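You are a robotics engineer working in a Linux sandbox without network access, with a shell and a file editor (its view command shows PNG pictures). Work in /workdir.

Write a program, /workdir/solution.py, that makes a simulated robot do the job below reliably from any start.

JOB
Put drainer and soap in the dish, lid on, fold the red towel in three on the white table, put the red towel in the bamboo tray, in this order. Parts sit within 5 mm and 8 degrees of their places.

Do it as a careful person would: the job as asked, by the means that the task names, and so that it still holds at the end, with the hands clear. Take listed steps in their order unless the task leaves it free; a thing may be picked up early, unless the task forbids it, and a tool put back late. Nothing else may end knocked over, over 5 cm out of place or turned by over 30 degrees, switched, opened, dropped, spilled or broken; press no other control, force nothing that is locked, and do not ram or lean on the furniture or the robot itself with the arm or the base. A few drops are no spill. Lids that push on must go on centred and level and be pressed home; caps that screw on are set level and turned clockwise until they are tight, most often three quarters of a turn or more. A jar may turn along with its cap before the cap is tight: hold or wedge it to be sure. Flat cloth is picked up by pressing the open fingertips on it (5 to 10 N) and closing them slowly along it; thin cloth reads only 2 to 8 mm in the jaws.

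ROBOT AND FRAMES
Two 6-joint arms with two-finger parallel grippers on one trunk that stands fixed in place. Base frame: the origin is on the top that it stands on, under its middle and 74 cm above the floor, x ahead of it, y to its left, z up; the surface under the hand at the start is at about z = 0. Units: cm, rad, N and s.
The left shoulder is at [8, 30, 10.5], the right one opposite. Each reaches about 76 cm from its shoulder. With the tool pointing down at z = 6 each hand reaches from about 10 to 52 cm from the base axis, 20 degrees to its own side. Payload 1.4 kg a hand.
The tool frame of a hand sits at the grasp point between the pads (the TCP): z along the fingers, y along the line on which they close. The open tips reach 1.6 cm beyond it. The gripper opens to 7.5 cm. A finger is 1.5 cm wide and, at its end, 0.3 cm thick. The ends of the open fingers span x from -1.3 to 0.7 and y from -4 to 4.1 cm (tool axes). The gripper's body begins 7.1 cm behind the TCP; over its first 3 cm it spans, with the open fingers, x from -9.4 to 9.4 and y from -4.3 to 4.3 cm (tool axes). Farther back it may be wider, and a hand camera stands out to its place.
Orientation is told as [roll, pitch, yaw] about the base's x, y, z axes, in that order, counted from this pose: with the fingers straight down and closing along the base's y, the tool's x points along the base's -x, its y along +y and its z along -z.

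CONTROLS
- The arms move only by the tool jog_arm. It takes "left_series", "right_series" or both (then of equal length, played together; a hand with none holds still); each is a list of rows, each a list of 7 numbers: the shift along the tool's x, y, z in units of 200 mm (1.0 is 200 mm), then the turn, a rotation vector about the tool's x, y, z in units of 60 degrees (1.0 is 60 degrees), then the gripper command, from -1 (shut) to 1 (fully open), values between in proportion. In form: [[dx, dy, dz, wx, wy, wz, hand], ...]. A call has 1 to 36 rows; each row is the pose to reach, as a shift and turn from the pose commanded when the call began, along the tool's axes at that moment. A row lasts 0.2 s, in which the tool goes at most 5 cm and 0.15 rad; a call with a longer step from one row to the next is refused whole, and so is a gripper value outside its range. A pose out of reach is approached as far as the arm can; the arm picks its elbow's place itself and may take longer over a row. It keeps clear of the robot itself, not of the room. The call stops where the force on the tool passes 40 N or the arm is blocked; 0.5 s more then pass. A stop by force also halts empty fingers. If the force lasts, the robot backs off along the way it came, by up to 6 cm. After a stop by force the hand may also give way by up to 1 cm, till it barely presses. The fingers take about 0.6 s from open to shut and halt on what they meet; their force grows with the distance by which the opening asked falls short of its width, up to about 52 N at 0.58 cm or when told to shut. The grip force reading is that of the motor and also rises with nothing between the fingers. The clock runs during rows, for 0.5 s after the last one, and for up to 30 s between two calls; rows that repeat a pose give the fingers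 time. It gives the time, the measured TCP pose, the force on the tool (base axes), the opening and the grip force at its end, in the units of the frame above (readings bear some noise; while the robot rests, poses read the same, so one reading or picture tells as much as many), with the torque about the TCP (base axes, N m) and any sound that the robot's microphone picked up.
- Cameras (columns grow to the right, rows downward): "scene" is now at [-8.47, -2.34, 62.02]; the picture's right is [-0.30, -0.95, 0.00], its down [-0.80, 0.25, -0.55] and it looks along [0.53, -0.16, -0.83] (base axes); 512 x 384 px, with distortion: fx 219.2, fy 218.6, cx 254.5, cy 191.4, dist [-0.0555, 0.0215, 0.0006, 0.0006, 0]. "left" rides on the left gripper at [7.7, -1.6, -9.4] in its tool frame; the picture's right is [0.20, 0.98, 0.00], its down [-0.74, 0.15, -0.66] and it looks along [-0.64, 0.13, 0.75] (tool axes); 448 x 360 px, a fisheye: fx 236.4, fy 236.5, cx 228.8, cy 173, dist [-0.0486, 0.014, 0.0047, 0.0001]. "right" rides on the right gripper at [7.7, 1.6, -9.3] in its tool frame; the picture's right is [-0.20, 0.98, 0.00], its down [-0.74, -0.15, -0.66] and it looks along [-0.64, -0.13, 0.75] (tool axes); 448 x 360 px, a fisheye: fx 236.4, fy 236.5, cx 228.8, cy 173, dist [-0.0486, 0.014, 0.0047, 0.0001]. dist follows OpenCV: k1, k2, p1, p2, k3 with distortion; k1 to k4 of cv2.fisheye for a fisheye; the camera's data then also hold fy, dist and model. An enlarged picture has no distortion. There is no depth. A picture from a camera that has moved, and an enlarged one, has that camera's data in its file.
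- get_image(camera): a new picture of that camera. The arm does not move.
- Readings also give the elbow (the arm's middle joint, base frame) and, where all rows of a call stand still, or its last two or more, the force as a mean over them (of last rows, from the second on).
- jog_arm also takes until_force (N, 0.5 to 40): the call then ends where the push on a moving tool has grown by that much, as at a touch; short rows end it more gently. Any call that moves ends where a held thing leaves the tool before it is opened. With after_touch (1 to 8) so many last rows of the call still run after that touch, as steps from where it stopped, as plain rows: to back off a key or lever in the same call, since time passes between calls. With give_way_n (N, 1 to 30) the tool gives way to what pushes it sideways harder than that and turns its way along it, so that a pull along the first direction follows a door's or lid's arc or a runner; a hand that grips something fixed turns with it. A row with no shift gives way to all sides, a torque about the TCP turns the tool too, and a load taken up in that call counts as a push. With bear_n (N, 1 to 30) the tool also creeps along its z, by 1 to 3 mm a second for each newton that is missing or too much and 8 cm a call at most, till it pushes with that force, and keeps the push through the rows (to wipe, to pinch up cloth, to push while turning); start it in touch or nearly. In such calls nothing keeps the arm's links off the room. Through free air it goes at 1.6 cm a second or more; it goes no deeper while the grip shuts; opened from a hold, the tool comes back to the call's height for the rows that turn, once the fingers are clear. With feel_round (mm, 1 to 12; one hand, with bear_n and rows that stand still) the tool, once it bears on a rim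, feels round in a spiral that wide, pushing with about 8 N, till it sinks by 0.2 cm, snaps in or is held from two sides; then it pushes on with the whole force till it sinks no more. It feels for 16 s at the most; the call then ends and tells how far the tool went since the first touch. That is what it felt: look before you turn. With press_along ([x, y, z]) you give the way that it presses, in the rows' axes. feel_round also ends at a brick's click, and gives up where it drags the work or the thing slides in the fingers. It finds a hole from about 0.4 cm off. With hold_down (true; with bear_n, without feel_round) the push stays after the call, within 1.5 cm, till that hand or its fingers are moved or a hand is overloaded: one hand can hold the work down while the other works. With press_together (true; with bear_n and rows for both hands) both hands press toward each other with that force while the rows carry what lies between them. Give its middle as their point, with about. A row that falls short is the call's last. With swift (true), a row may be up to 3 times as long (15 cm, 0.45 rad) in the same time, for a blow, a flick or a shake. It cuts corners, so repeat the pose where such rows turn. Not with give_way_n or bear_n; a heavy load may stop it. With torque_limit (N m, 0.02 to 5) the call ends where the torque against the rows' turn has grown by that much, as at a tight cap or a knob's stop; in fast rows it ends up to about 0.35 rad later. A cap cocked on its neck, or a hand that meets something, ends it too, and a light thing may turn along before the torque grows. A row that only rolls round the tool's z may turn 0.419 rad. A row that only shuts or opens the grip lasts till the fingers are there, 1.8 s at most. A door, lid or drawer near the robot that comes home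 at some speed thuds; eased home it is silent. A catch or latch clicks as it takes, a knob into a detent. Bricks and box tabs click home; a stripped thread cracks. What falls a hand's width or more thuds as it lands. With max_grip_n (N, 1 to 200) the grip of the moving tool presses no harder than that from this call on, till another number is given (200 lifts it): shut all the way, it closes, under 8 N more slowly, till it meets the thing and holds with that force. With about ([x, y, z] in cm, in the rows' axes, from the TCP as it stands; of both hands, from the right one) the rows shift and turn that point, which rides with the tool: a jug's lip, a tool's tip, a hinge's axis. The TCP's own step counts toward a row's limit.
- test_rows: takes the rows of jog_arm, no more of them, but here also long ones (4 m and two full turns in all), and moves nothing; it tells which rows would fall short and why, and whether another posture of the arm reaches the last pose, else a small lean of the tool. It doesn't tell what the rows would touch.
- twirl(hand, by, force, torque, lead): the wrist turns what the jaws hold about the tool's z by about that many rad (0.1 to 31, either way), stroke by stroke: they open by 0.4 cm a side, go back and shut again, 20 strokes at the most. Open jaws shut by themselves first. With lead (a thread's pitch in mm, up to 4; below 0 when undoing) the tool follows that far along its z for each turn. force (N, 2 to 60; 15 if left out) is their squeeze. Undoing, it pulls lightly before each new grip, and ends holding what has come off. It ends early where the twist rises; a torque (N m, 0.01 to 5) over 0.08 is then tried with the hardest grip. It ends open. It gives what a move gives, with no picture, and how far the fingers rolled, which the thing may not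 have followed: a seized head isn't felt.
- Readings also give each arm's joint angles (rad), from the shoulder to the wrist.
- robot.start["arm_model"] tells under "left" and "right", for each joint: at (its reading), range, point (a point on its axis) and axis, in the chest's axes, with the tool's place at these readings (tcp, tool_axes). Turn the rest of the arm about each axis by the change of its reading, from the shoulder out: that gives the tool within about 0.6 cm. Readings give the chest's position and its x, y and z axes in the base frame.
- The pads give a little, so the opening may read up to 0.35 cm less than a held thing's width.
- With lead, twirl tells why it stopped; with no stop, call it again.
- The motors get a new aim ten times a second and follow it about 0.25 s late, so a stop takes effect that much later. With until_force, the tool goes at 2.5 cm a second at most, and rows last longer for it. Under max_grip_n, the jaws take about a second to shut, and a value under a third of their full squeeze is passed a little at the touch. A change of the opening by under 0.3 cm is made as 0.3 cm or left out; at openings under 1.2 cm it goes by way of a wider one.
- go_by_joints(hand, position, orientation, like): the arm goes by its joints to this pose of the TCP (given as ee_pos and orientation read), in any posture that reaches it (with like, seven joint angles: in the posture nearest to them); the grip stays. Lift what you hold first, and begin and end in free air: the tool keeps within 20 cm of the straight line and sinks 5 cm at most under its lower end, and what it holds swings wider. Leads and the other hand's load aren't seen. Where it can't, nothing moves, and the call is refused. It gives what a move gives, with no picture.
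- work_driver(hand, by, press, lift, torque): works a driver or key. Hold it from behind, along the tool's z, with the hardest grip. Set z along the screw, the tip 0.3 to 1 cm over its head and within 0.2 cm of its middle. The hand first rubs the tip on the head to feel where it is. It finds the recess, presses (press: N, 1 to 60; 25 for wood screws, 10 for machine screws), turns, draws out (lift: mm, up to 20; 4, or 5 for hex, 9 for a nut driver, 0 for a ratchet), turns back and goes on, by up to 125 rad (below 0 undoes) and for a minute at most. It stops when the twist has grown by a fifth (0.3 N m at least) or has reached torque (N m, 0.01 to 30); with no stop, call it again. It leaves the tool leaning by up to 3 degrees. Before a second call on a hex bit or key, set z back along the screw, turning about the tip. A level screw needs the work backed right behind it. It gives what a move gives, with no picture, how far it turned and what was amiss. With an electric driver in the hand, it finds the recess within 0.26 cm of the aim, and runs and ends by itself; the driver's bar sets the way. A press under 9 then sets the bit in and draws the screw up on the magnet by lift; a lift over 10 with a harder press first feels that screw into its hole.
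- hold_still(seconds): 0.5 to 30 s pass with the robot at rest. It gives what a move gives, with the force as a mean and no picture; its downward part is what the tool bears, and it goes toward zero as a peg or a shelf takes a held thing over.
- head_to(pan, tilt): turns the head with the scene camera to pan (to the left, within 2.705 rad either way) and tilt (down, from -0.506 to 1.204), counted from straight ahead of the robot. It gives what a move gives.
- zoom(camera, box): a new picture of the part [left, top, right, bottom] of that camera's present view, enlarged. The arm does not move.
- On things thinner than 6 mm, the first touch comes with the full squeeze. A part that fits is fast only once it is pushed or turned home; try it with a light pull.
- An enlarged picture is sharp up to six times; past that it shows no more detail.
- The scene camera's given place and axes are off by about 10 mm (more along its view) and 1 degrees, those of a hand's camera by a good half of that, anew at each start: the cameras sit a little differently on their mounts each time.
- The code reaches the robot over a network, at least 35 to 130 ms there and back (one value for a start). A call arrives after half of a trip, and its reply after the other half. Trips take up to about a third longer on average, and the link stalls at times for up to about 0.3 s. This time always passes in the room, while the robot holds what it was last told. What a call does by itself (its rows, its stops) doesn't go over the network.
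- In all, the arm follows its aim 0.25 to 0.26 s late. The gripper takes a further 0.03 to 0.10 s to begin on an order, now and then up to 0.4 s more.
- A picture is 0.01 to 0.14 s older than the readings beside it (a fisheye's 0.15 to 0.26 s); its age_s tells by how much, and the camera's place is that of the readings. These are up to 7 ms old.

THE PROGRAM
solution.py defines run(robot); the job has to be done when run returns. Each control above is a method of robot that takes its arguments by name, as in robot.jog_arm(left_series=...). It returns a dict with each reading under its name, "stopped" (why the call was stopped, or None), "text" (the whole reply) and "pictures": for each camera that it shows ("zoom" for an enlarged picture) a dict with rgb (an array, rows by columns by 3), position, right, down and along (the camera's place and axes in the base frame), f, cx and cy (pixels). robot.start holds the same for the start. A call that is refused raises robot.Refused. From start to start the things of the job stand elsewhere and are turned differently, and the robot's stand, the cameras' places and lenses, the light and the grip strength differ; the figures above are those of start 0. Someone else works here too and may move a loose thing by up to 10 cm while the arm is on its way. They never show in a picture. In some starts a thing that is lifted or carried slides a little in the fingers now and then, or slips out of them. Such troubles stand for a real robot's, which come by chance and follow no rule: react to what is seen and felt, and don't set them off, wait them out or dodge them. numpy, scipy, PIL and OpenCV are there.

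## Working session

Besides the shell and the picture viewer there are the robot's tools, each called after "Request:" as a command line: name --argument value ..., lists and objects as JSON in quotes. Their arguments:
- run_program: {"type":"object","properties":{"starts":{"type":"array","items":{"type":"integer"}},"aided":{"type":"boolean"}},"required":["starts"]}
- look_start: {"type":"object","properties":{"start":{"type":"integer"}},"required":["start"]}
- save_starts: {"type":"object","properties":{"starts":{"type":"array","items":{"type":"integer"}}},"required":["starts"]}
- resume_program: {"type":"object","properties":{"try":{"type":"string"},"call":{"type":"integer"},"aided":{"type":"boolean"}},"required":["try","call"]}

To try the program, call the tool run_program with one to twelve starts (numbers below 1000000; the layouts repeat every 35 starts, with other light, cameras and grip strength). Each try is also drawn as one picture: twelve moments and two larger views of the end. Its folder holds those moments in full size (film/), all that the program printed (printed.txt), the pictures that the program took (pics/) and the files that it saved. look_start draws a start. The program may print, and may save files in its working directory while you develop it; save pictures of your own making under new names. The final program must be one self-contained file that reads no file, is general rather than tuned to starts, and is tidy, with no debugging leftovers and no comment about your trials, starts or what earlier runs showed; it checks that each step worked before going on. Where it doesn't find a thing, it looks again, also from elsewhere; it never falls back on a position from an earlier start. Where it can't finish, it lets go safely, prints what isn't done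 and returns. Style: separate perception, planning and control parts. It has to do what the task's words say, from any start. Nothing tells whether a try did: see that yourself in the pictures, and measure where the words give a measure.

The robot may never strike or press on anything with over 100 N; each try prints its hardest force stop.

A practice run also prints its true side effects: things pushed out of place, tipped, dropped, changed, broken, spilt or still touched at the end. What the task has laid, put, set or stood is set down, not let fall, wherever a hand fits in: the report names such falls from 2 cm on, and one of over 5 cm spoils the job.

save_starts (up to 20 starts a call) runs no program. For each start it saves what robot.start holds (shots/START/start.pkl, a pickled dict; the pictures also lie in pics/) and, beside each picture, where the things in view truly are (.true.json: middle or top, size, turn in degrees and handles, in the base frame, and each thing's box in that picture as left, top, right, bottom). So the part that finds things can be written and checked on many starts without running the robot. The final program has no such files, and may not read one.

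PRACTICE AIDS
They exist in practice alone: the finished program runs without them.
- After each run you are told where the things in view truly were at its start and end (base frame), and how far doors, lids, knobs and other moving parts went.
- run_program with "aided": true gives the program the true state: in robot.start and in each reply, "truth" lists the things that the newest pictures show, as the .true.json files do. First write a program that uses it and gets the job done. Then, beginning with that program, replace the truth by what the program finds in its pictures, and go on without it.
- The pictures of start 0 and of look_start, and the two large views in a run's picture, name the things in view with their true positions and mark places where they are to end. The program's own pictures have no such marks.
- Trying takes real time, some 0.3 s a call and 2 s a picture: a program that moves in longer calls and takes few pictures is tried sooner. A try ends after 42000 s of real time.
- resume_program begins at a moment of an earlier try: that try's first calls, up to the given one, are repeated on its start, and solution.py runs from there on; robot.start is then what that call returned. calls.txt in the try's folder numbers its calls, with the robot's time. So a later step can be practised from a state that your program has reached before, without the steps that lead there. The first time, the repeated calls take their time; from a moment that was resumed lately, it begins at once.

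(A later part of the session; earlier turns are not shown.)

```bash
cd /workdir && ls && cat dev/k0.py
```

```text
dev
pics
runs
shots
solution.py
start0
import numpy as np, time, os, cv2, json, pickle
from scipy.spatial.transform import Rotation as Rot
DOWN=np.diag([-1.,1.,-1.])
SIDE={'left':1.0,'right':-1.0}
L1,L2,L3,BEND=26.4,25.23,7.40,0.2403
W2T=np.array([4.41,0,16.63])
LIM=np.array([[-2.58,3.02],[-1.536,2.059],[0.035,3.054],[-1.536,1.536],[0.035,3.107],[-2.059,2.059]])
def rz(a): c,s=np.cos(a),np.sin(a); return np.array([[c,-s,0],[s,c,0],[0,0,1.]])
def ry(a): c,s=np.cos(a),np.sin(a); return np.array([[c,0,s],[0,1.,0],[-s,0,c]])
def rx(a): c,s=np.cos(a),np.sin(a); return np.array([[1.,0,0],[0,c,-s],[0,s,c]])
def from_rpy(o): return Rot.from_euler('xyz',o).as_matrix()@DOWN
def to_rpy(R): return Rot.from_matrix(R@DOWN).as_euler('xyz')
def fk(hand,q):
    s=SIDE[hand]; A=rz(-s*q[0]); p=np.array([6,30*s,10.48])+A@[2,0,0]
    e=p+A@ry(q[1])@[0,0,L1]; w0=e+A@ry(q[1]+q[2]-BEND)@[0,0,L2]
    B=A@ry(q[1]+q[2]+q[3]); w=w0+B@[0,0,L3]
    R=B@rx(-s*(q[4]-np.pi/2))@rz(-s*q[5])
    return w+R@W2T,R,(p,e,w0,w)
def ik(hand,pos,R):
    s=SIDE[hand]; w=pos-R@W2T-[6,30*s,10.48]
    az=np.arctan2(w[1],w[0]); M=rz(-az)@R
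    pitch=np.arctan2(M[0,2],M[2,2])%(2*np.pi); side=-np.arcsin(np.clip(M[1,2],-1,1)); roll=np.arctan2(M[1,0],M[1,1])
    r=np.hypot(w[0],w[1])-2-L3*np.sin(pitch); h=w[2]-L3*np.cos(pitch)
    c=(r*r+h*h-L1*L1-L2*L2)/(2*L1*L2)
    if abs(c)>1: return None
    el=np.arccos(c); sh=np.arctan2(r,h)-np.arctan2(L2*np.sin(el),L1+L2*c)
    return np.array([-s*az,sh,el+BEND,pitch-sh-el-BEND,np.pi/2-s*side,-s*roll])
def ok(q,m=0.03): return q is not None and np.all(q>LIM[:,0]+m) and np.all(q<LIM[:,1]-m)
def tool(yaw,tilt=0,toward=None):
    if toward is None: toward=yaw
    return rz(toward)@ry(-tilt)@rz(yaw-toward)@DOWN
def proj(p,X):
    X=np.atleast_2d(X).astype(float); d=X-p['position']; c=np.c_[d@p['right'],d@p['down'],d@p['along']]
    K=np.array([[p['f'],0,p['cx']],[0,p.get('fy',p['f']),p['cy']],[0,0,1]])
    if p.get('model')=='fisheye': uv,_=cv2.fisheye.projectPoints(c[None],np.zeros(3),np.zeros(3),K,np.array(p['dist']))
    else: uv,_=cv2.projectPoints(c,np.zeros(3),np.zeros(3),K,np.array(p.get('dist',np.zeros(5)),float))
    return uv.reshape(-1,2)
class Ctl:
    def __init__(s,robot):
        s.robot=robot; s.r=robot.start; s.cmd={h:s.pose(h) for h in SIDE}; s.grip={h:1.0 for h in SIDE}; s.log=[]; s.n=0
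    def pose(s,h): return np.array(s.r[h+'_ee_pos']),from_rpy(s.r[h+'_orientation'])
    def q(s,h): return np.delete(s.r[h+'_joint angles'],2)
    def call(s,name,**kw):
        r=getattr(s.robot,name)(**kw); s.n+=1
        if 'left_ee_pos' in r: s.r=r
        s.last=r
        s.log.append((s.n,name,kw,r,{h:s.cmd[h] for h in SIDE}))
        return r
    def save(s): pickle.dump((s.robot.start,s.log),open('log.pkl','wb'))
    def goj(s,h,p,R):
        p=np.array(p,float); s.cmd[h]=(p,R)
        return s.call('go_by_joints',hand=h,position=list(map(float,p)),orientation=list(map(float,to_rpy(R))))
    def rows(s,paths,**kw):
        n=max(len(v) for v in paths.values())
        for i in range(0,n,36):
            a={}
            for h,path in paths.items():
                path=(list(path)+[path[-1]]*(n-len(path)))[i:i+36]
                p0,R0=s.cmd[h]
                a[h+'_series']=[[*map(float,R0.T@(p-p0)/20),*map(float,Rot.from_matrix(R0.T@R).as_rotvec()/(np.pi/3)),float(g)] for p,R,g in path]
                s.cmd[h]=path[-1][:2]; s.grip[h]=path[-1][2]
            r=s.call('jog_arm',**a,**kw)
            if r['stopped']:
                for h in paths: s.cmd[h]=s.pose(h)
                break
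        return r
    def line(s,goals,step=3.,turn=0.13,hold=0,**kw):
        n=1; G={}
        for h,g in goals.items():
            p0,R0=s.cmd[h]; p=np.array(g[0],float); R=g[1] if len(g)>1 and g[1] is not None else R0
            v=Rot.from_matrix(R0.T@R).as_rotvec(); G[h]=(p0,R0,p,v,g[2] if len(g)>2 else s.grip[h])
            n=max(n,int(np.ceil(np.linalg.norm(p-p0)/step)),int(np.ceil(np.linalg.norm(v)/turn)))
        ts=list(np.arange(1,n+1)/n)+[1]*hold
        return s.rows({h:[(p0+(p-p0)*t,R0@Rot.from_rotvec(v*t).as_matrix(),g) for t in ts] for h,(p0,R0,p,v,g) in G.items()},**kw)
    def show(s,h,tag=''):
        p,R=s.pose(h); pc,Rc=s.cmd[h]
        print(s.n,tag,'t',s.r['time'],h,'pos',p,'err',(p-pc).round(2),np.degrees(Rot.from_matrix(R@Rc.T).as_rotvec()).round(1),'F',s.r[h+'_wrist_force'],'w',s.r[h+'_width'],s.r[h+'_gripper_force'],s.r['stopped'] or '')
    def truth(s,key):
        return next((t for t in s.last['truth'] if key in t['name']),None)
    def zoom_at(s,X,w,cam='scene',view=None):
        view=view or s.view
        cx,cy=proj(view,X)[0]
        return s.call('zoom',camera=cam,box=[float(cx-w/2),float(cy-w*3/8),float(cx+w/2),float(cy+w*3/8)])['pictures']['zoom']
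def jac(h,q):
    p,R,_=fk(h,q); J=np.zeros((6,6))
    for i in range(6):
        d=q.copy(); d[i]+=1e-5; p2,R2,_=fk(h,d)
        J[:3,i]=(p2-p)/1e-5/100; J[3:,i]=Rot.from_matrix(R2@R.T).as_rotvec()/1e-5
    return J
BAND=np.array([0.006,0.013,0.010,0.011,0.002,0.006])
def unit(v): v=np.array(v,float); return v/np.linalg.norm(v)
def azim(h,p): return np.arctan2(p[1]-30*SIDE[h],p[0]-6)
def good(h,p,R,m=0.06):
    q=ik(h,np.array(p,float),R); return ok(q,m) and q[2]>0.5
def lean(h,p,R):
    a=azim(h,p)
    for t in np.arange(0,1.7,0.03):
        R2=rz(a)@ry(-t)@rz(-a)@R
        if good(h,p,R2): return R2
    print('no lean',h,p); return R
def pinch_pose(h,xy,close,prefer=None):
    best=None
    for yaw in (close+np.pi/2,close-np.pi/2):
        for t in np.arange(-0.9,0.91,0.05):
            R=tool(yaw,t)
            if good(h,[*xy,0.5],R) and good(h,[*xy,5],R):
                q=ik(h,np.array([*xy,2]),R); cost=abs(t)+0.05*abs(q[5])+(0.3*abs(np.angle(np.exp(1j*(yaw-prefer)))) if prefer is not None else 0)
                if best is None or cost<best[0]: best=(cost,R,yaw,t)
    return best
def smooth_path(c,h,pts,R_end=None,grip=None):
    p0,R0=c.cmd[h]; out=[]; n=len(pts)
    v=Rot.from_matrix(R0.T@R_end).as_rotvec() if R_end is not None else np.zeros(3)
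    for i,p in enumerate(pts):
        out.append((np.array(p,float),lean(h,p,R0@Rot.from_rotvec(v*(i+1)/n).as_matrix()),c.grip[h] if grip is None else grip))
    return out
def play(c,paths,**kw):
    hs=list(paths); out={h:[] for h in hs}; prev={h:c.cmd[h] for h in hs}
    for i in range(len(paths[hs[0]])):
        k=1
        for h in hs:
            p,R,g=paths[h][i]; k=max(k,int(np.ceil(np.linalg.norm(p-prev[h][0])/4.9)),int(np.ceil(Rot.from_matrix(prev[h][1].T@R).magnitude()/0.148)))
        for h in hs:
            p,R,g=paths[h][i]; p0,R0=prev[h]; v=Rot.from_matrix(R0.T@R).as_rotvec()
            out[h]+=[(p0+(p-p0)*t,R0@Rot.from_rotvec(v*t).as_matrix(),g) for t in np.arange(1,k+1)/k]; prev[h]=(p,R)
    return c.rows(out,**kw)
def seg(a,b,n): return [np.array(a,float)+(np.array(b,float)-a)*t for t in np.arange(1,n+1)/n]
def resync(c,h,q_before):
    q=c.q(h); d=q-q_before; c.cmd[h]=fk(h,q+BAND*np.clip(d/0.01,-1,1))[:2]
def settle(c,goals,grip=None):
    rows={}
    for h,(p,R) in goals.items():
        qt=ik(h,np.array(p,float),R); q=c.q(h); qc=ik(h,*c.cmd[h]); d=qt-q
        rows[h]=(*fk(h,qt+BAND*np.clip(d/0.004,-1,1))[:2],c.grip[h] if grip is None else grip)
    return c.line(rows,step=2)
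```

```bash
cd /workdir && cat dev/exp/cl.py && cat dev/exp/e4.py && cat dev/exp/e3.py && cat dev/tile.py && ls runs
```

```text
def notes(r): return [l for l in r['text'].split('\n') if not l.startswith(('left_','right_','chest','head','time')) and 'joints allow' not in l]
def corners(c,tag=''):
    t=c.truth('towel'); print(c.n,tag,'t',c.r['time'],'real %.0f'%(time.time()-T0),t and (t['own_corners'],t['lies_open'],t['top_z'])); return np.array(t['own_corners']) if t else None
def pinch2(c,spec,w=4.5,zs=3.6,bear=6):
    # spec: hand -> (xy, closing angle)
    g=w/3.75-1; Rs={}
    for h,(xy,close) in spec.items():
        _,Rs[h],yaw,t=pinch_pose(h,xy,close,prefer=-SIDE[h]*0.8); print(h,'pinch',xy.round(1),'yaw %.2f tilt %.2f'%(yaw,t))
    play(c,{h:smooth_path(c,h,seg(c.cmd[h][0],[*spec[h][0],8.5],8),Rs[h],g) for h in spec})
    settle(c,{h:([*spec[h][0],zs],Rs[h]) for h in spec})
    for h in spec: c.show(h,'near')
    r=c.rows({h:[(*c.cmd[h],g)]*2+[(*c.cmd[h],-1)]*2 for h in spec},bear_n=bear); print(notes(r))
    q0={h:c.q(h) for h in spec}
    for h in spec: c.show(h,'shut'); c.cmd[h]=(c.pose(h)[0]-[0,0,1.5],c.cmd[h][1])
    c.line({h:(c.cmd[h][0]+[0,0,5],) for h in spec},step=2.5)
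    for h in spec: c.show(h,'lift'); resync(c,h,q0[h]); c.call('get_image',camera=h)
    return Rs
def variant(v,C,a,b):
    ang=lambda d:np.arctan2(d[1],d[0]); d=unit(a+b)
    return [(C+1.5*a+1.55*b,ang(b)),(C+1.5*a+2.7*b,ang(b)),(C+1.55*a+1.5*b,ang(a)),(C+2.25*d,ang(d)),(C+2.5*d,ang(a-b)),(C+2.7*a+1.5*b,ang(a))][v]
def park(c,hs=SIDE):
    play(c,{h:smooth_path(c,h,seg(c.cmd[h][0],[24,32*SIDE[h],22],8),tool(0,0.6)) for h in hs})
def release(c,hs,w=3.5):
    c.line({h:(c.cmd[h][0],None,w/3.75-1) for h in hs})
    for h in hs: c.call('get_image',camera=h)
    play(c,{h:smooth_path(c,h,seg(c.cmd[h][0],c.cmd[h][0]+[0,0,7],3)) for h in hs})
def flatten(c,yc=3.,xn=8.5,L=45.):
    C=corners(c,'start')[:,:2]
    e=unit(C[2]-C[3]); n=np.array([e[1],-e[0]]); n*=np.sign(n[1])
    d3=unit(e+n*0.75); d2=unit(-e+n*0.75)
    pinch2(c,{'right':(C[3]+2.5*d3,np.arctan2(d3[1],d3[0])+1.2),'left':(C[2]+2.5*d2,np.arctan2(d2[1],d2[0]))},zs=4.5)
    corners(c,'pinched')
    half=13.
    hang={h:tool(-SIDE[h]*0.5,1.5) for h in SIDE}
    play(c,{h:smooth_path(c,h,seg(c.cmd[h][0],[38,yc+SIDE[h]*half,22],8)+seg([38,yc+SIDE[h]*half,22],[xn+L+3,yc+SIDE[h]*half,L+4],8),hang[h]) for h in SIDE})
    c.call('get_image',camera='scene'); corners(c,'hang')
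    for h in SIDE: c.show(h)
    play(c,{h:smooth_path(c,h,seg(c.cmd[h][0],[xn+4,yc+SIDE[h]*half,4],15)+seg([xn+4,yc+SIDE[h]*half,4],[xn+1.5,yc+SIDE[h]*half,2.2],2),tool(-SIDE[h]*1.0,0.3)) for h in SIDE})
    for h in SIDE: c.show(h)
    corners(c,'laid')
    release(c,SIDE); park(c)
    c.zoom_at([28,yc,0],230); return corners(c,'flat')
def fold(c,v,pair,other,frac,zend,Lflap):
    C=corners(c,'before fold')[:,:2]
    A=sorted([C[i] for i in pair],key=lambda p:-p[1]); B=other
    b=unit(np.mean(B,0)-np.mean(A,0)); a=unit(A[1]-A[0])
    spec={'left':variant(v,A[0],a,b),'right':variant(v,A[1],-a,b)}
    Rs=pinch2(c,spec,zs=3.6); corners(c,'pinched')
    paths={}
    for h in SIDE:
        p=c.cmd[h][0]; ln=Lflap-(spec[h][0]-np.mean(A,0))@b; ctr=spec[h][0]+b*ln
        pts=[[*(ctr-b*ln*np.cos(t)),zend+(ln*0.8)*np.sin(t)] for t in np.linspace(0.45,np.pi,11)]
        paths[h]=smooth_path(c,h,pts)
    play(c,paths); corners(c,'folded')
    for h in SIDE: c.show(h)
    release(c,SIDE); park(c)
    c.zoom_at([30,3,0],200); corners(c,'released')
T0=time.time()
def run(robot):
    c=Ctl(robot); c.last=robot.start
    v=int(os.getcwd().split('start')[-1])//35%6; print('variant',v)
    try:
        c.call('head_to',pan=0,tilt=1.0); c.view=c.call('get_image',camera='scene')['pictures']['scene']
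        C=flatten(c)[:,:2]
        fold(c,v,(0,1),C[2:],0,2.4,15)
        fold(c,v,(2,3),C[:2],0,2.8,14.5)
    finally: c.save()
def run(robot):
    c=Ctl(robot); c.last=robot.start
    c.call('head_to',pan=0,tilt=1.0)
    c.line({h:(np.array([c.cmd[h][0][0],c.cmd[h][0][1],16]),tool(0,0.3,np.arctan2(c.cmd[h][0][1]-30*SIDE[h],c.cmd[h][0][0]-6))) for h in SIDE})
    c.line({h:fk(h,[0,-0.5,1.55,0.9,np.pi/2,0])[:2] for h in SIDE},step=4.5)
    c.view=c.call('get_image',camera='scene')['pictures']['scene']
    T={t['name']:t for t in c.last['truth']}
    for X in ([6,-30,0],[6,30,0]): c.zoom_at(X,96)
    for k,w in (('dish',80),('drainer',80),('soap bar',80),('lid',80),('towel',130),('towel',260),('bamboo tray',170)):
        t=next((t for n,t in T.items() if k in n and 'centre' in t),None)
        if t: c.zoom_at(t['centre'],w)
        else: print('missing',k)
    c.save()
import sys,cv2,numpy as np
def tile(ims,cols,w=None):
    if w: ims=[cv2.resize(i,(w,int(i.shape[0]*w/i.shape[1])),interpolation=cv2.INTER_AREA if w<i.shape[1] else cv2.INTER_CUBIC) for i in ims]
    H=max(i.shape[0] for i in ims); W=max(i.shape[1] for i in ims)
    rows=(len(ims)+cols-1)//cols
    out=np.zeros((rows*H,cols*W,3),np.uint8)
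    for k,i in enumerate(ims):
        out[k//cols*H:k//cols*H+i.shape[0],k%cols*W:k%cols*W+i.shape[1]]=i
    return out
if __name__=='__main__':
    cols=int(sys.argv[1]); w=int(sys.argv[2])
    ims=[]
    for f in sys.argv[3:]:
        i=cv2.imread(f); cv2.putText(i,f.split('/')[-1][:-4],(3,14),0,0.5,(0,0,0),3); cv2.putText(i,f.split('/')[-1][:-4],(3,14),0,0.5,(0,255,255),1); ims.append(i)
    cv2.imwrite('/workdir/dev/t.png',tile(ims,cols,w or None))
002_start1
004_start0
005_start0
006_start0
007_start34
008_start0
008_start1
008_start10
008_start11
008_start2
008_start3
008_start4
008_start5
008_start6
008_start7
008_start8
008_start9
009_start127
009_start162
009_start197
009_start22
009_start57
009_start92
010_start22
010_start23
010_start25
010_start32
```

```bash
cd /workdir && python3 dev/tile.py 4 480 $(for i in 0 1 2 3 4 5 6 7 8 9 10 11; do ls runs/008_start$i/pics/*scene* | head -2 | tail -1; done); ls runs/008_start0/pics; cat shots/0/pics/000_scene.true.json | head -c 3000
```

```text
000_left.json
000_left.png
000_right.json
000_right.png
000_scene.json
000_scene.png
004_scene.json
004_scene.png
005_zoom.json
005_zoom.png
006_zoom.json
006_zoom.png
007_zoom.json
007_zoom.png
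008_zoom.json
008_zoom.png
009_zoom.json
009_zoom.png
010_zoom.json
010_zoom.png
011_zoom.json
011_zoom.png
012_zoom.json
012_zoom.png
013_zoom.json
013_zoom.png
{"time_s": 0.0, "things": [{"name": "teal soap dish", "centre": [36.2, -34.8, 0.7], "size": [12.4, 9.2, 1.3], "yaw": 57.0, "tilt": 0, "foot_top_z": [0.0, 1.3], "box": [283, 157, 317, 180]}, {"name": "slatted soap drainer", "centre": [46.4, -19.6, 0.7], "size": [8.4, 5.2, 1.3], "yaw": 160.0, "tilt": 0, "foot_top_z": [0.0, 1.3], "box": [246, 149, 260, 166]}, {"name": "purple soap bar", "centre": [35.4, -11.2, 1.0], "size": [6.2, 4.0, 1.9], "yaw": -110.0, "tilt": 0, "foot_top_z": [0.0, 1.9], "box": [231, 179, 249, 191]}, {"name": "teal china lid", "centre": [18.6, -16.9, 3.2], "size": [11.4, 8.2, 6.3], "yaw": -149.0, "tilt": 0, "foot_top_z": [0.0, 6.3], "box": [253, 201, 294, 241]}, {"name": "red towel", "centre": [43.0, 4.0, 1.8], "corners": [[26.3, 5.7, 1.8], [22.4, 2.6, 0.5], [48.8, -9.4, 0.3], [56.0, 10.4, 0.3]], "top_z": 5.8, "own_corners": [[56.0, 10.4, 0.3], [40.1, 10.7, 0.3], [22.4, 2.6, 0.5], [48.8, -9.4, 0.3]], "lies_open": 0.33, "box": [168, 152, 227, 229]}, {"name": "white table", "top": [31.8, 7.7, 0.0], "size": [138.0, 70.0], "yaw": 76.0}, {"name": "bamboo tray inside", "top": [47.2, 46.7, 0.6], "size": [23.0, 35.0], "yaw": 97.0}, {"name": "bamboo tray", "centre": [47.2, 46.7, 1.4], "size": [25.0, 37.0, 2.8], "yaw": 97.0, "tilt": 0, "foot_top_z": [0.0, 2.8], "box": [15, 156, 112, 267]}]}
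```

View /workdir/dev/t.png

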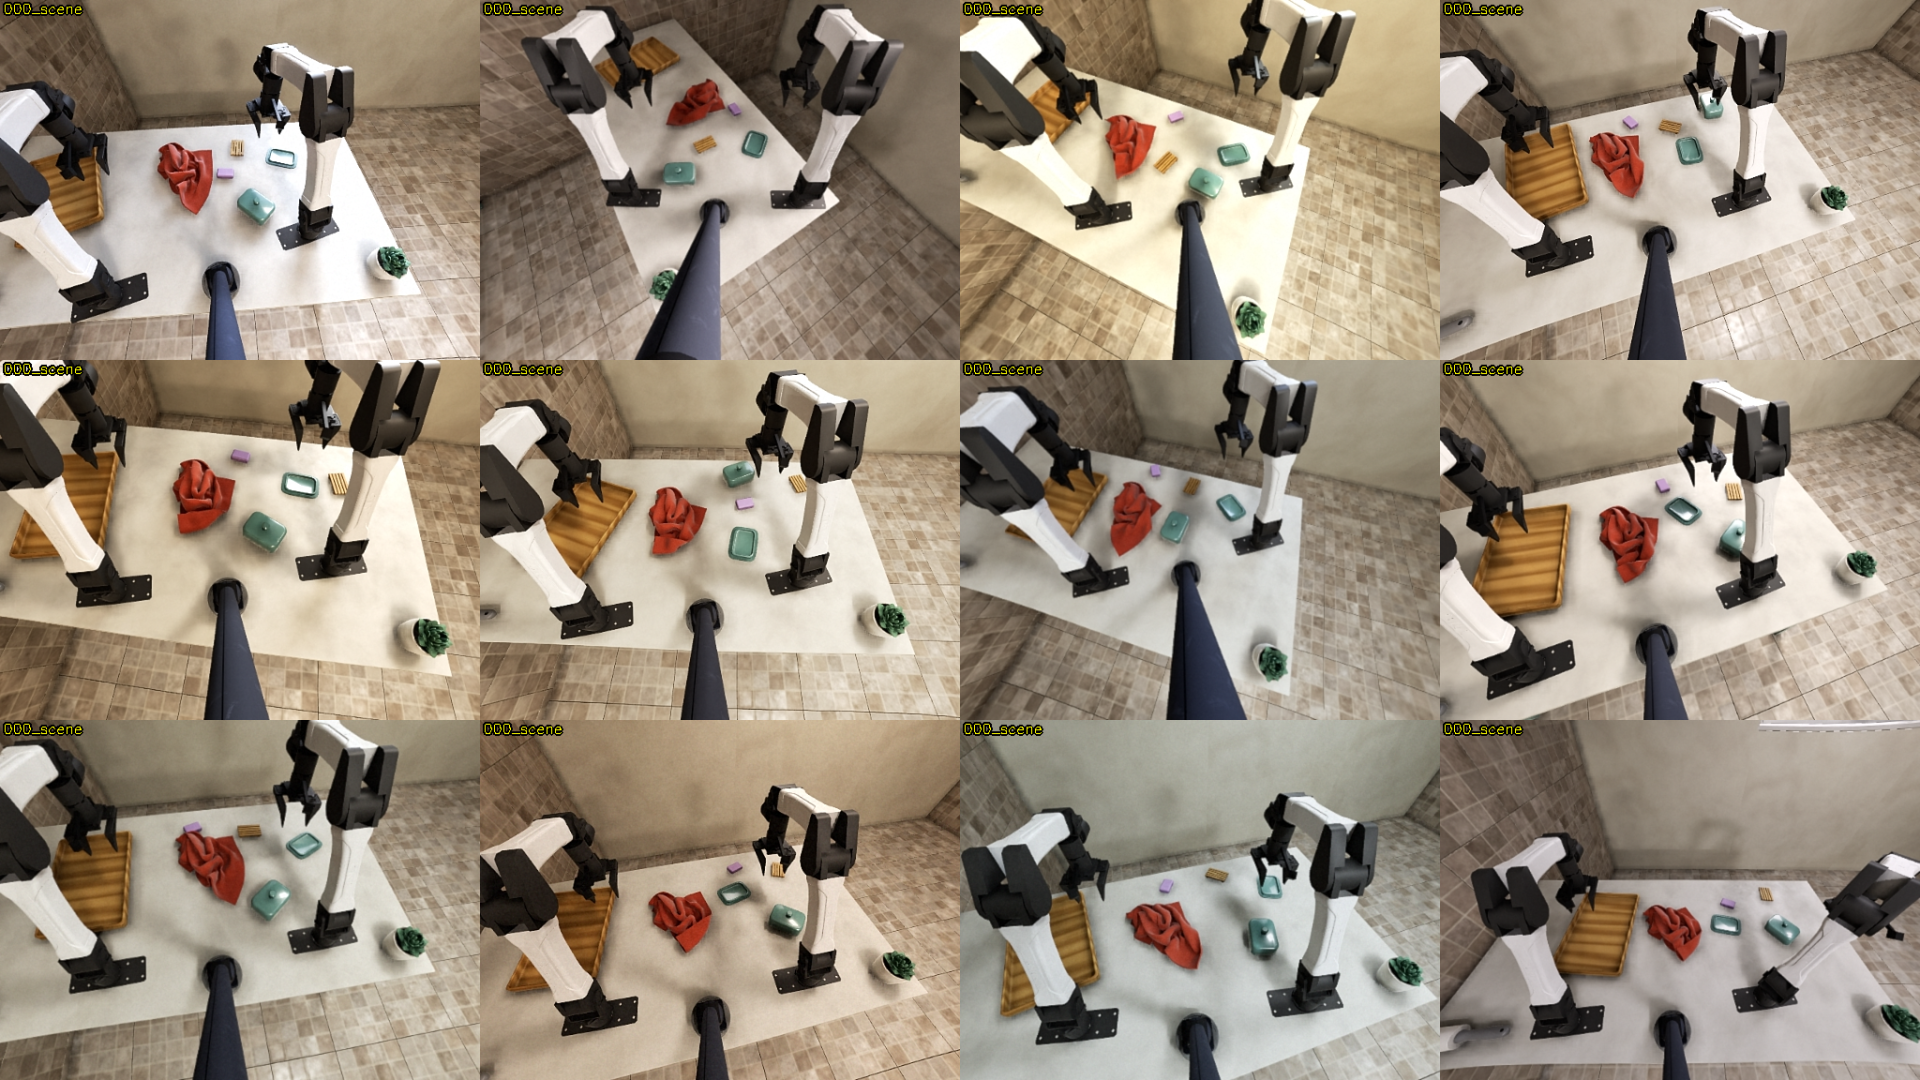

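```bash
cd /workdir && cat > /tmp/a.py <<'E'
import pickle,sys,numpy as np
sys.path.insert(0,'dev')
from k0 import *
for d in ('006_start0','005_start0','007_start34'):
    try: st,log=pickle.load(open(f'runs/{d}/log.pkl','rb'))
    except Exception as e: print(d,e); continue
    t=0
    for n,name,kw,r,cmd in log:
        if 'time' in r:
            if name=='go_by_joints':
                h=kw['hand']; print(d,n,name,'dt %.1f'%(r['time']-t),np.round(kw['position'],1),np.round(np.array(r[h+'_ee_pos'])-kw['position'],2), [l for l in r['text'].split('\n') if not l.startswith(('left_','right_','chest','head','time'))])
            t=r['time']
st,log=pickle.load(open('runs/007_start34/log.pkl','rb'))
for n,name,kw,r,cmd in log:
    print(n,name,{k:(len(v) if isinstance(v,list) else v) for k,v in kw.items()},r.get('time'),r.get('stopped'))
print(log[3][3]['text'])
E
python3 /tmp/a.py; ls runs/007_start34 runs/007_start34/pics
```

```text
006_start0 5 go_by_joints dt 1.1 [ 36.2 -34.8  11. ] [ 0.14  0.13 -0.13] []
006_start0 8 go_by_joints dt 1.2 [ 36.2 -34.8  11. ] [-0.06 -0.01 -0.18] []
006_start0 11 go_by_joints dt 1.6 [ 36.2 -34.8  11. ] [-0.15  0.25 -0.16] []
006_start0 14 go_by_joints dt 1.3 [ 36.2 -34.8   4. ] [ 0.08 -0.14  0.63] []
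006_start0 18 go_by_joints dt 1.4 [ 46.4 -19.6  11. ] [-0.03  0.2   0.3 ] []
006_start0 21 go_by_joints dt 1.7 [ 46.4 -19.6  11. ] [-0.09  0.26  0.23] []
006_start0 24 go_by_joints dt 1.2 [ 46.4 -19.6   4. ] [ 0.01 -0.12  0.76] []
006_start0 28 go_by_joints dt 1.0 [ 35.4 -11.2  11. ] [-0.21 -0.08 -0.69] []
006_start0 31 go_by_joints dt 1.3 [ 35.4 -11.2  11. ] [ 0.07 -0.07 -0.27] []
006_start0 34 go_by_joints dt 1.6 [ 35.4 -11.2  11. ] [-0.15  0.23 -0.34] []
006_start0 37 go_by_joints dt 1.2 [ 35.4 -11.2   4. ] [ 0.02 -0.17  0.56] []
006_start0 41 go_by_joints dt 1.2 [ 18.6 -16.9  13. ] [0.17 0.08 0.07] []
006_start0 44 go_by_joints dt 1.2 [ 18.6 -16.9  13. ] [0.32 0.39 0.06] []
006_start0 47 go_by_joints dt 1.5 [ 18.6 -16.9  13. ] [ 0.21  0.28 -0.01] []
006_start0 50 go_by_joints dt 1.2 [ 18.6 -16.9   9.5] [ 0.   -0.02  0.42] []
006_start0 54 go_by_joints dt 1.0 [ 35. -20.   9.] [-0.37 -0.07  0.12] []
005_start0 [Errno 2] No such file or directory: 'runs/005_start0/log.pkl'
007_start34 4 go_by_joints dt 1.4 [39.  -6.6  9. ] [-0.36  0.13  0.22] []
007_start34 13 go_by_joints dt 1.7 [17.8  3.4  9. ] [0.13 0.28 0.17] []
1 head_to {'pan': 0, 'tilt': 0.9} 1.2 None
2 get_image {'camera': 'scene'} None None
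3 zoom {'camera': 'scene', 'box': 4} None None
4 go_by_joints {'hand': 'right', 'position': 3, 'orientation': 3} 2.6 None
5 jog_arm {'right_series': 3} 3.8 None
6 get_image {'camera': 'right'} None None
7 jog_arm {'right_series': 6, 'until_force': 5} 5.6 stopped in row 6 (right hand): the force on the tool changed by as much as was asked; the commanded pose now lies on the row's line, as far along as the tool got
8 jog_arm {'right_series': 15, 'bear_n': 7} 14.7 None
9 get_image {'camera': 'right'} None None
10 jog_arm {'right_series': 3} 16.0 None
11 get_image {'camera': 'right'} None None
12 zoom {'camera': 'scene', 'box': 4} None None
13 go_by_joints {'hand': 'left', 'position': 3, 'orientation': 3} 17.7 None
14 jog_arm {'left_series': 3} 18.8 None
15 get_image {'camera': 'left'} None None
16 jog_arm {'left_series': 6, 'until_force': 5} 20.5 stopped in row 5 (left hand): the force on the tool changed by as much as was asked; the commanded pose now lies on the row's line, as far along as the tool got
17 jog_arm {'left_series': 15, 'bear_n': 7} 29.1 None
18 get_image {'camera': 'left'} None None
19 jog_arm {'left_series': 3} 30.3 None
20 get_image {'camera': 'left'} None None
21 zoom {'camera': 'scene', 'box': 4} None None
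22 jog_arm {'left_series': 7, 'right_series': 7} 32.6 None
23 zoom {'camera': 'scene', 'box': 4} None None
24 jog_arm {'left_series': 12, 'right_series': 12} 35.8 None
25 zoom {'camera': 'scene', 'box': 4} None None
26 jog_arm {'left_series': 11, 'right_series': 11} 38.6 None
27 get_image {'camera': 'scene'} None None
28 get_image {'camera': 'left'} None None
29 get_image {'camera': 'right'} None None
30 jog_arm {'left_series': 8, 'right_series': 8} 41.0 None
31 get_image {'camera': 'scene'} None None
32 jog_arm {'left_series': 27, 'right_series': 27} 47.1 None
33 get_image {'camera': 'scene'} None None
time: 2.6
left_ee_pos: [39.79, 29.43, 11.5]
left_orientation: [-0.012, 0.008, 0.002]
left_wrist_force: [0.3, 0.1, 0.1]
left_ft_torque: [0.03, 0.01, 0.0]
left_width: 7.49
left_gripper_force: 0.1
left_joint angles: [0.01, 0.438, 0.0, 1.33, 1.382, 1.559, 0.01]
left_elbow: [19.2, 29.9, 34.41]
right_ee_pos: [38.69, -6.49, 9.22]
right_orientation: [-0.038, -0.093, 1.105]
right_wrist_force: [0.1, 0.7, 0.0]
right_ft_torque: [0.06, 0.14, -0.08]
right_width: 7.49
right_gripper_force: 0.0
right_joint angles: [0.668, 0.586, 0.0, 1.185, 1.271, 1.567, -0.435]
right_elbow: [18.99, -19.68, 32.49]
chest position: [-0.0, 0.01, 10.48]
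chest axes: [[1.0, 0.0001, 0.0], [-0.0001, 1.0, 0.0], [0.0, 0.0, 1.0]]
head pan, tilt: [-0.002, 0.899]
runs/007_start34:
calls.txt
film
film.png
log.pkl
pics
printed.txt
solution.py

runs/007_start34/pics:
000_left.json
000_left.png
000_right.json
000_right.png
000_scene.json
000_scene.png
002_scene.json
002_scene.png
003_zoom.json
003_zoom.png
006_right.json
006_right.png
010_right.json
010_right.png
012_right.json
012_right.png
013_zoom.json
013_zoom.png
016_left.json
016_left.png
021_left.json
021_left.png
023_left.json
023_left.png
024_zoom.json
024_zoom.png
026_zoom.json
026_zoom.png
029_zoom.json
029_zoom.png
031_scene.json
031_scene.png
032_left.json
032_left.png
033_right.json
033_right.png
035_scene.json
035_scene.png
038_scene.json
038_scene.png
```

View /workdir/runs/007_start34/film.png

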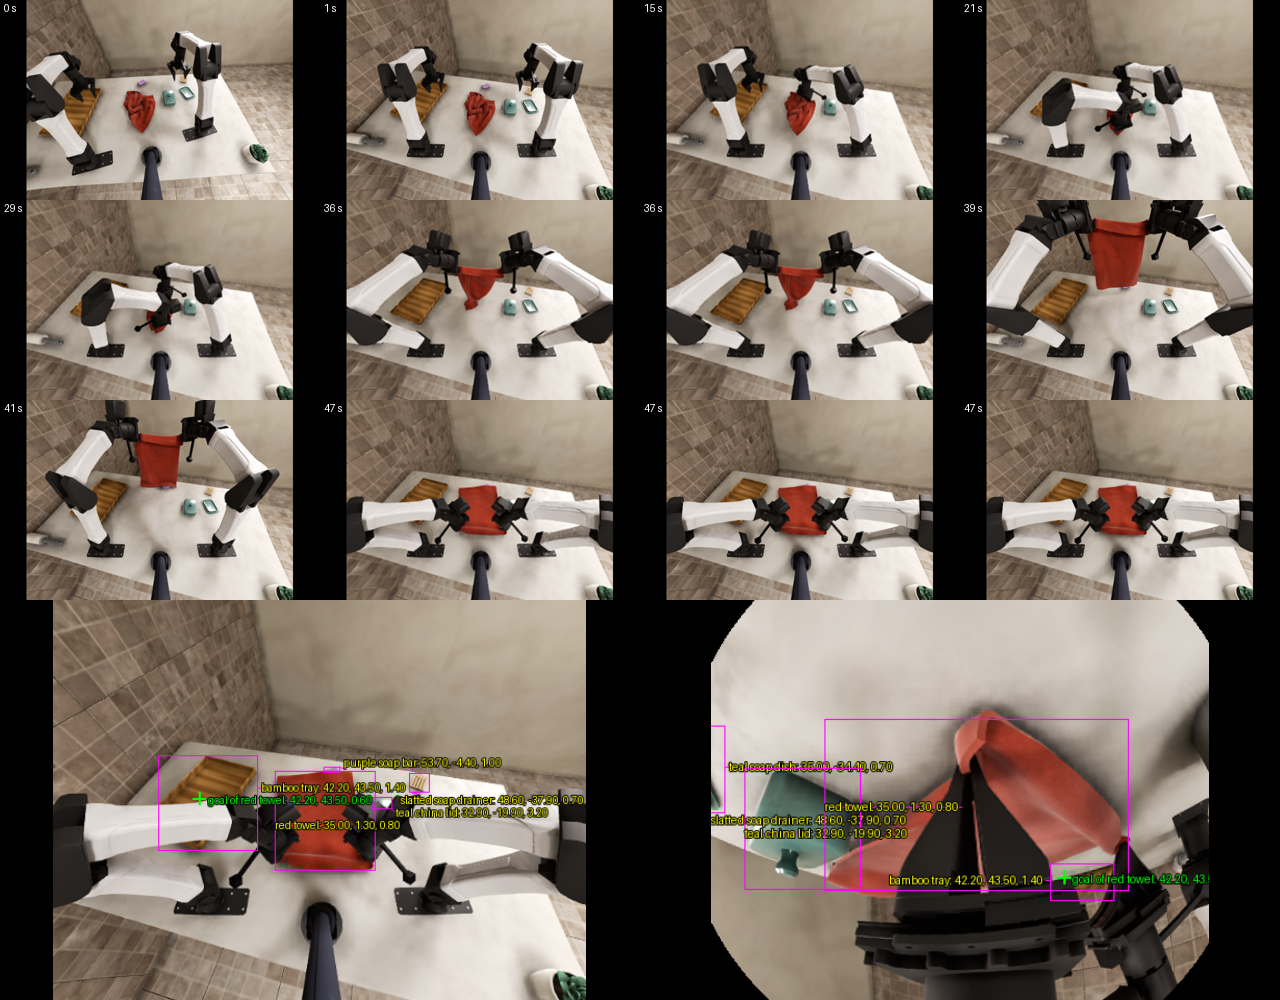

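```bash
cd /workdir && python3 dev/tile.py 4 448 runs/007_start34/pics/0{03_zoom,06_right,10_right,12_right,16_left,21_left,23_left,24_zoom,29_zoom,31_scene,35_scene,38_scene}.png
```

```text
(no output)
```

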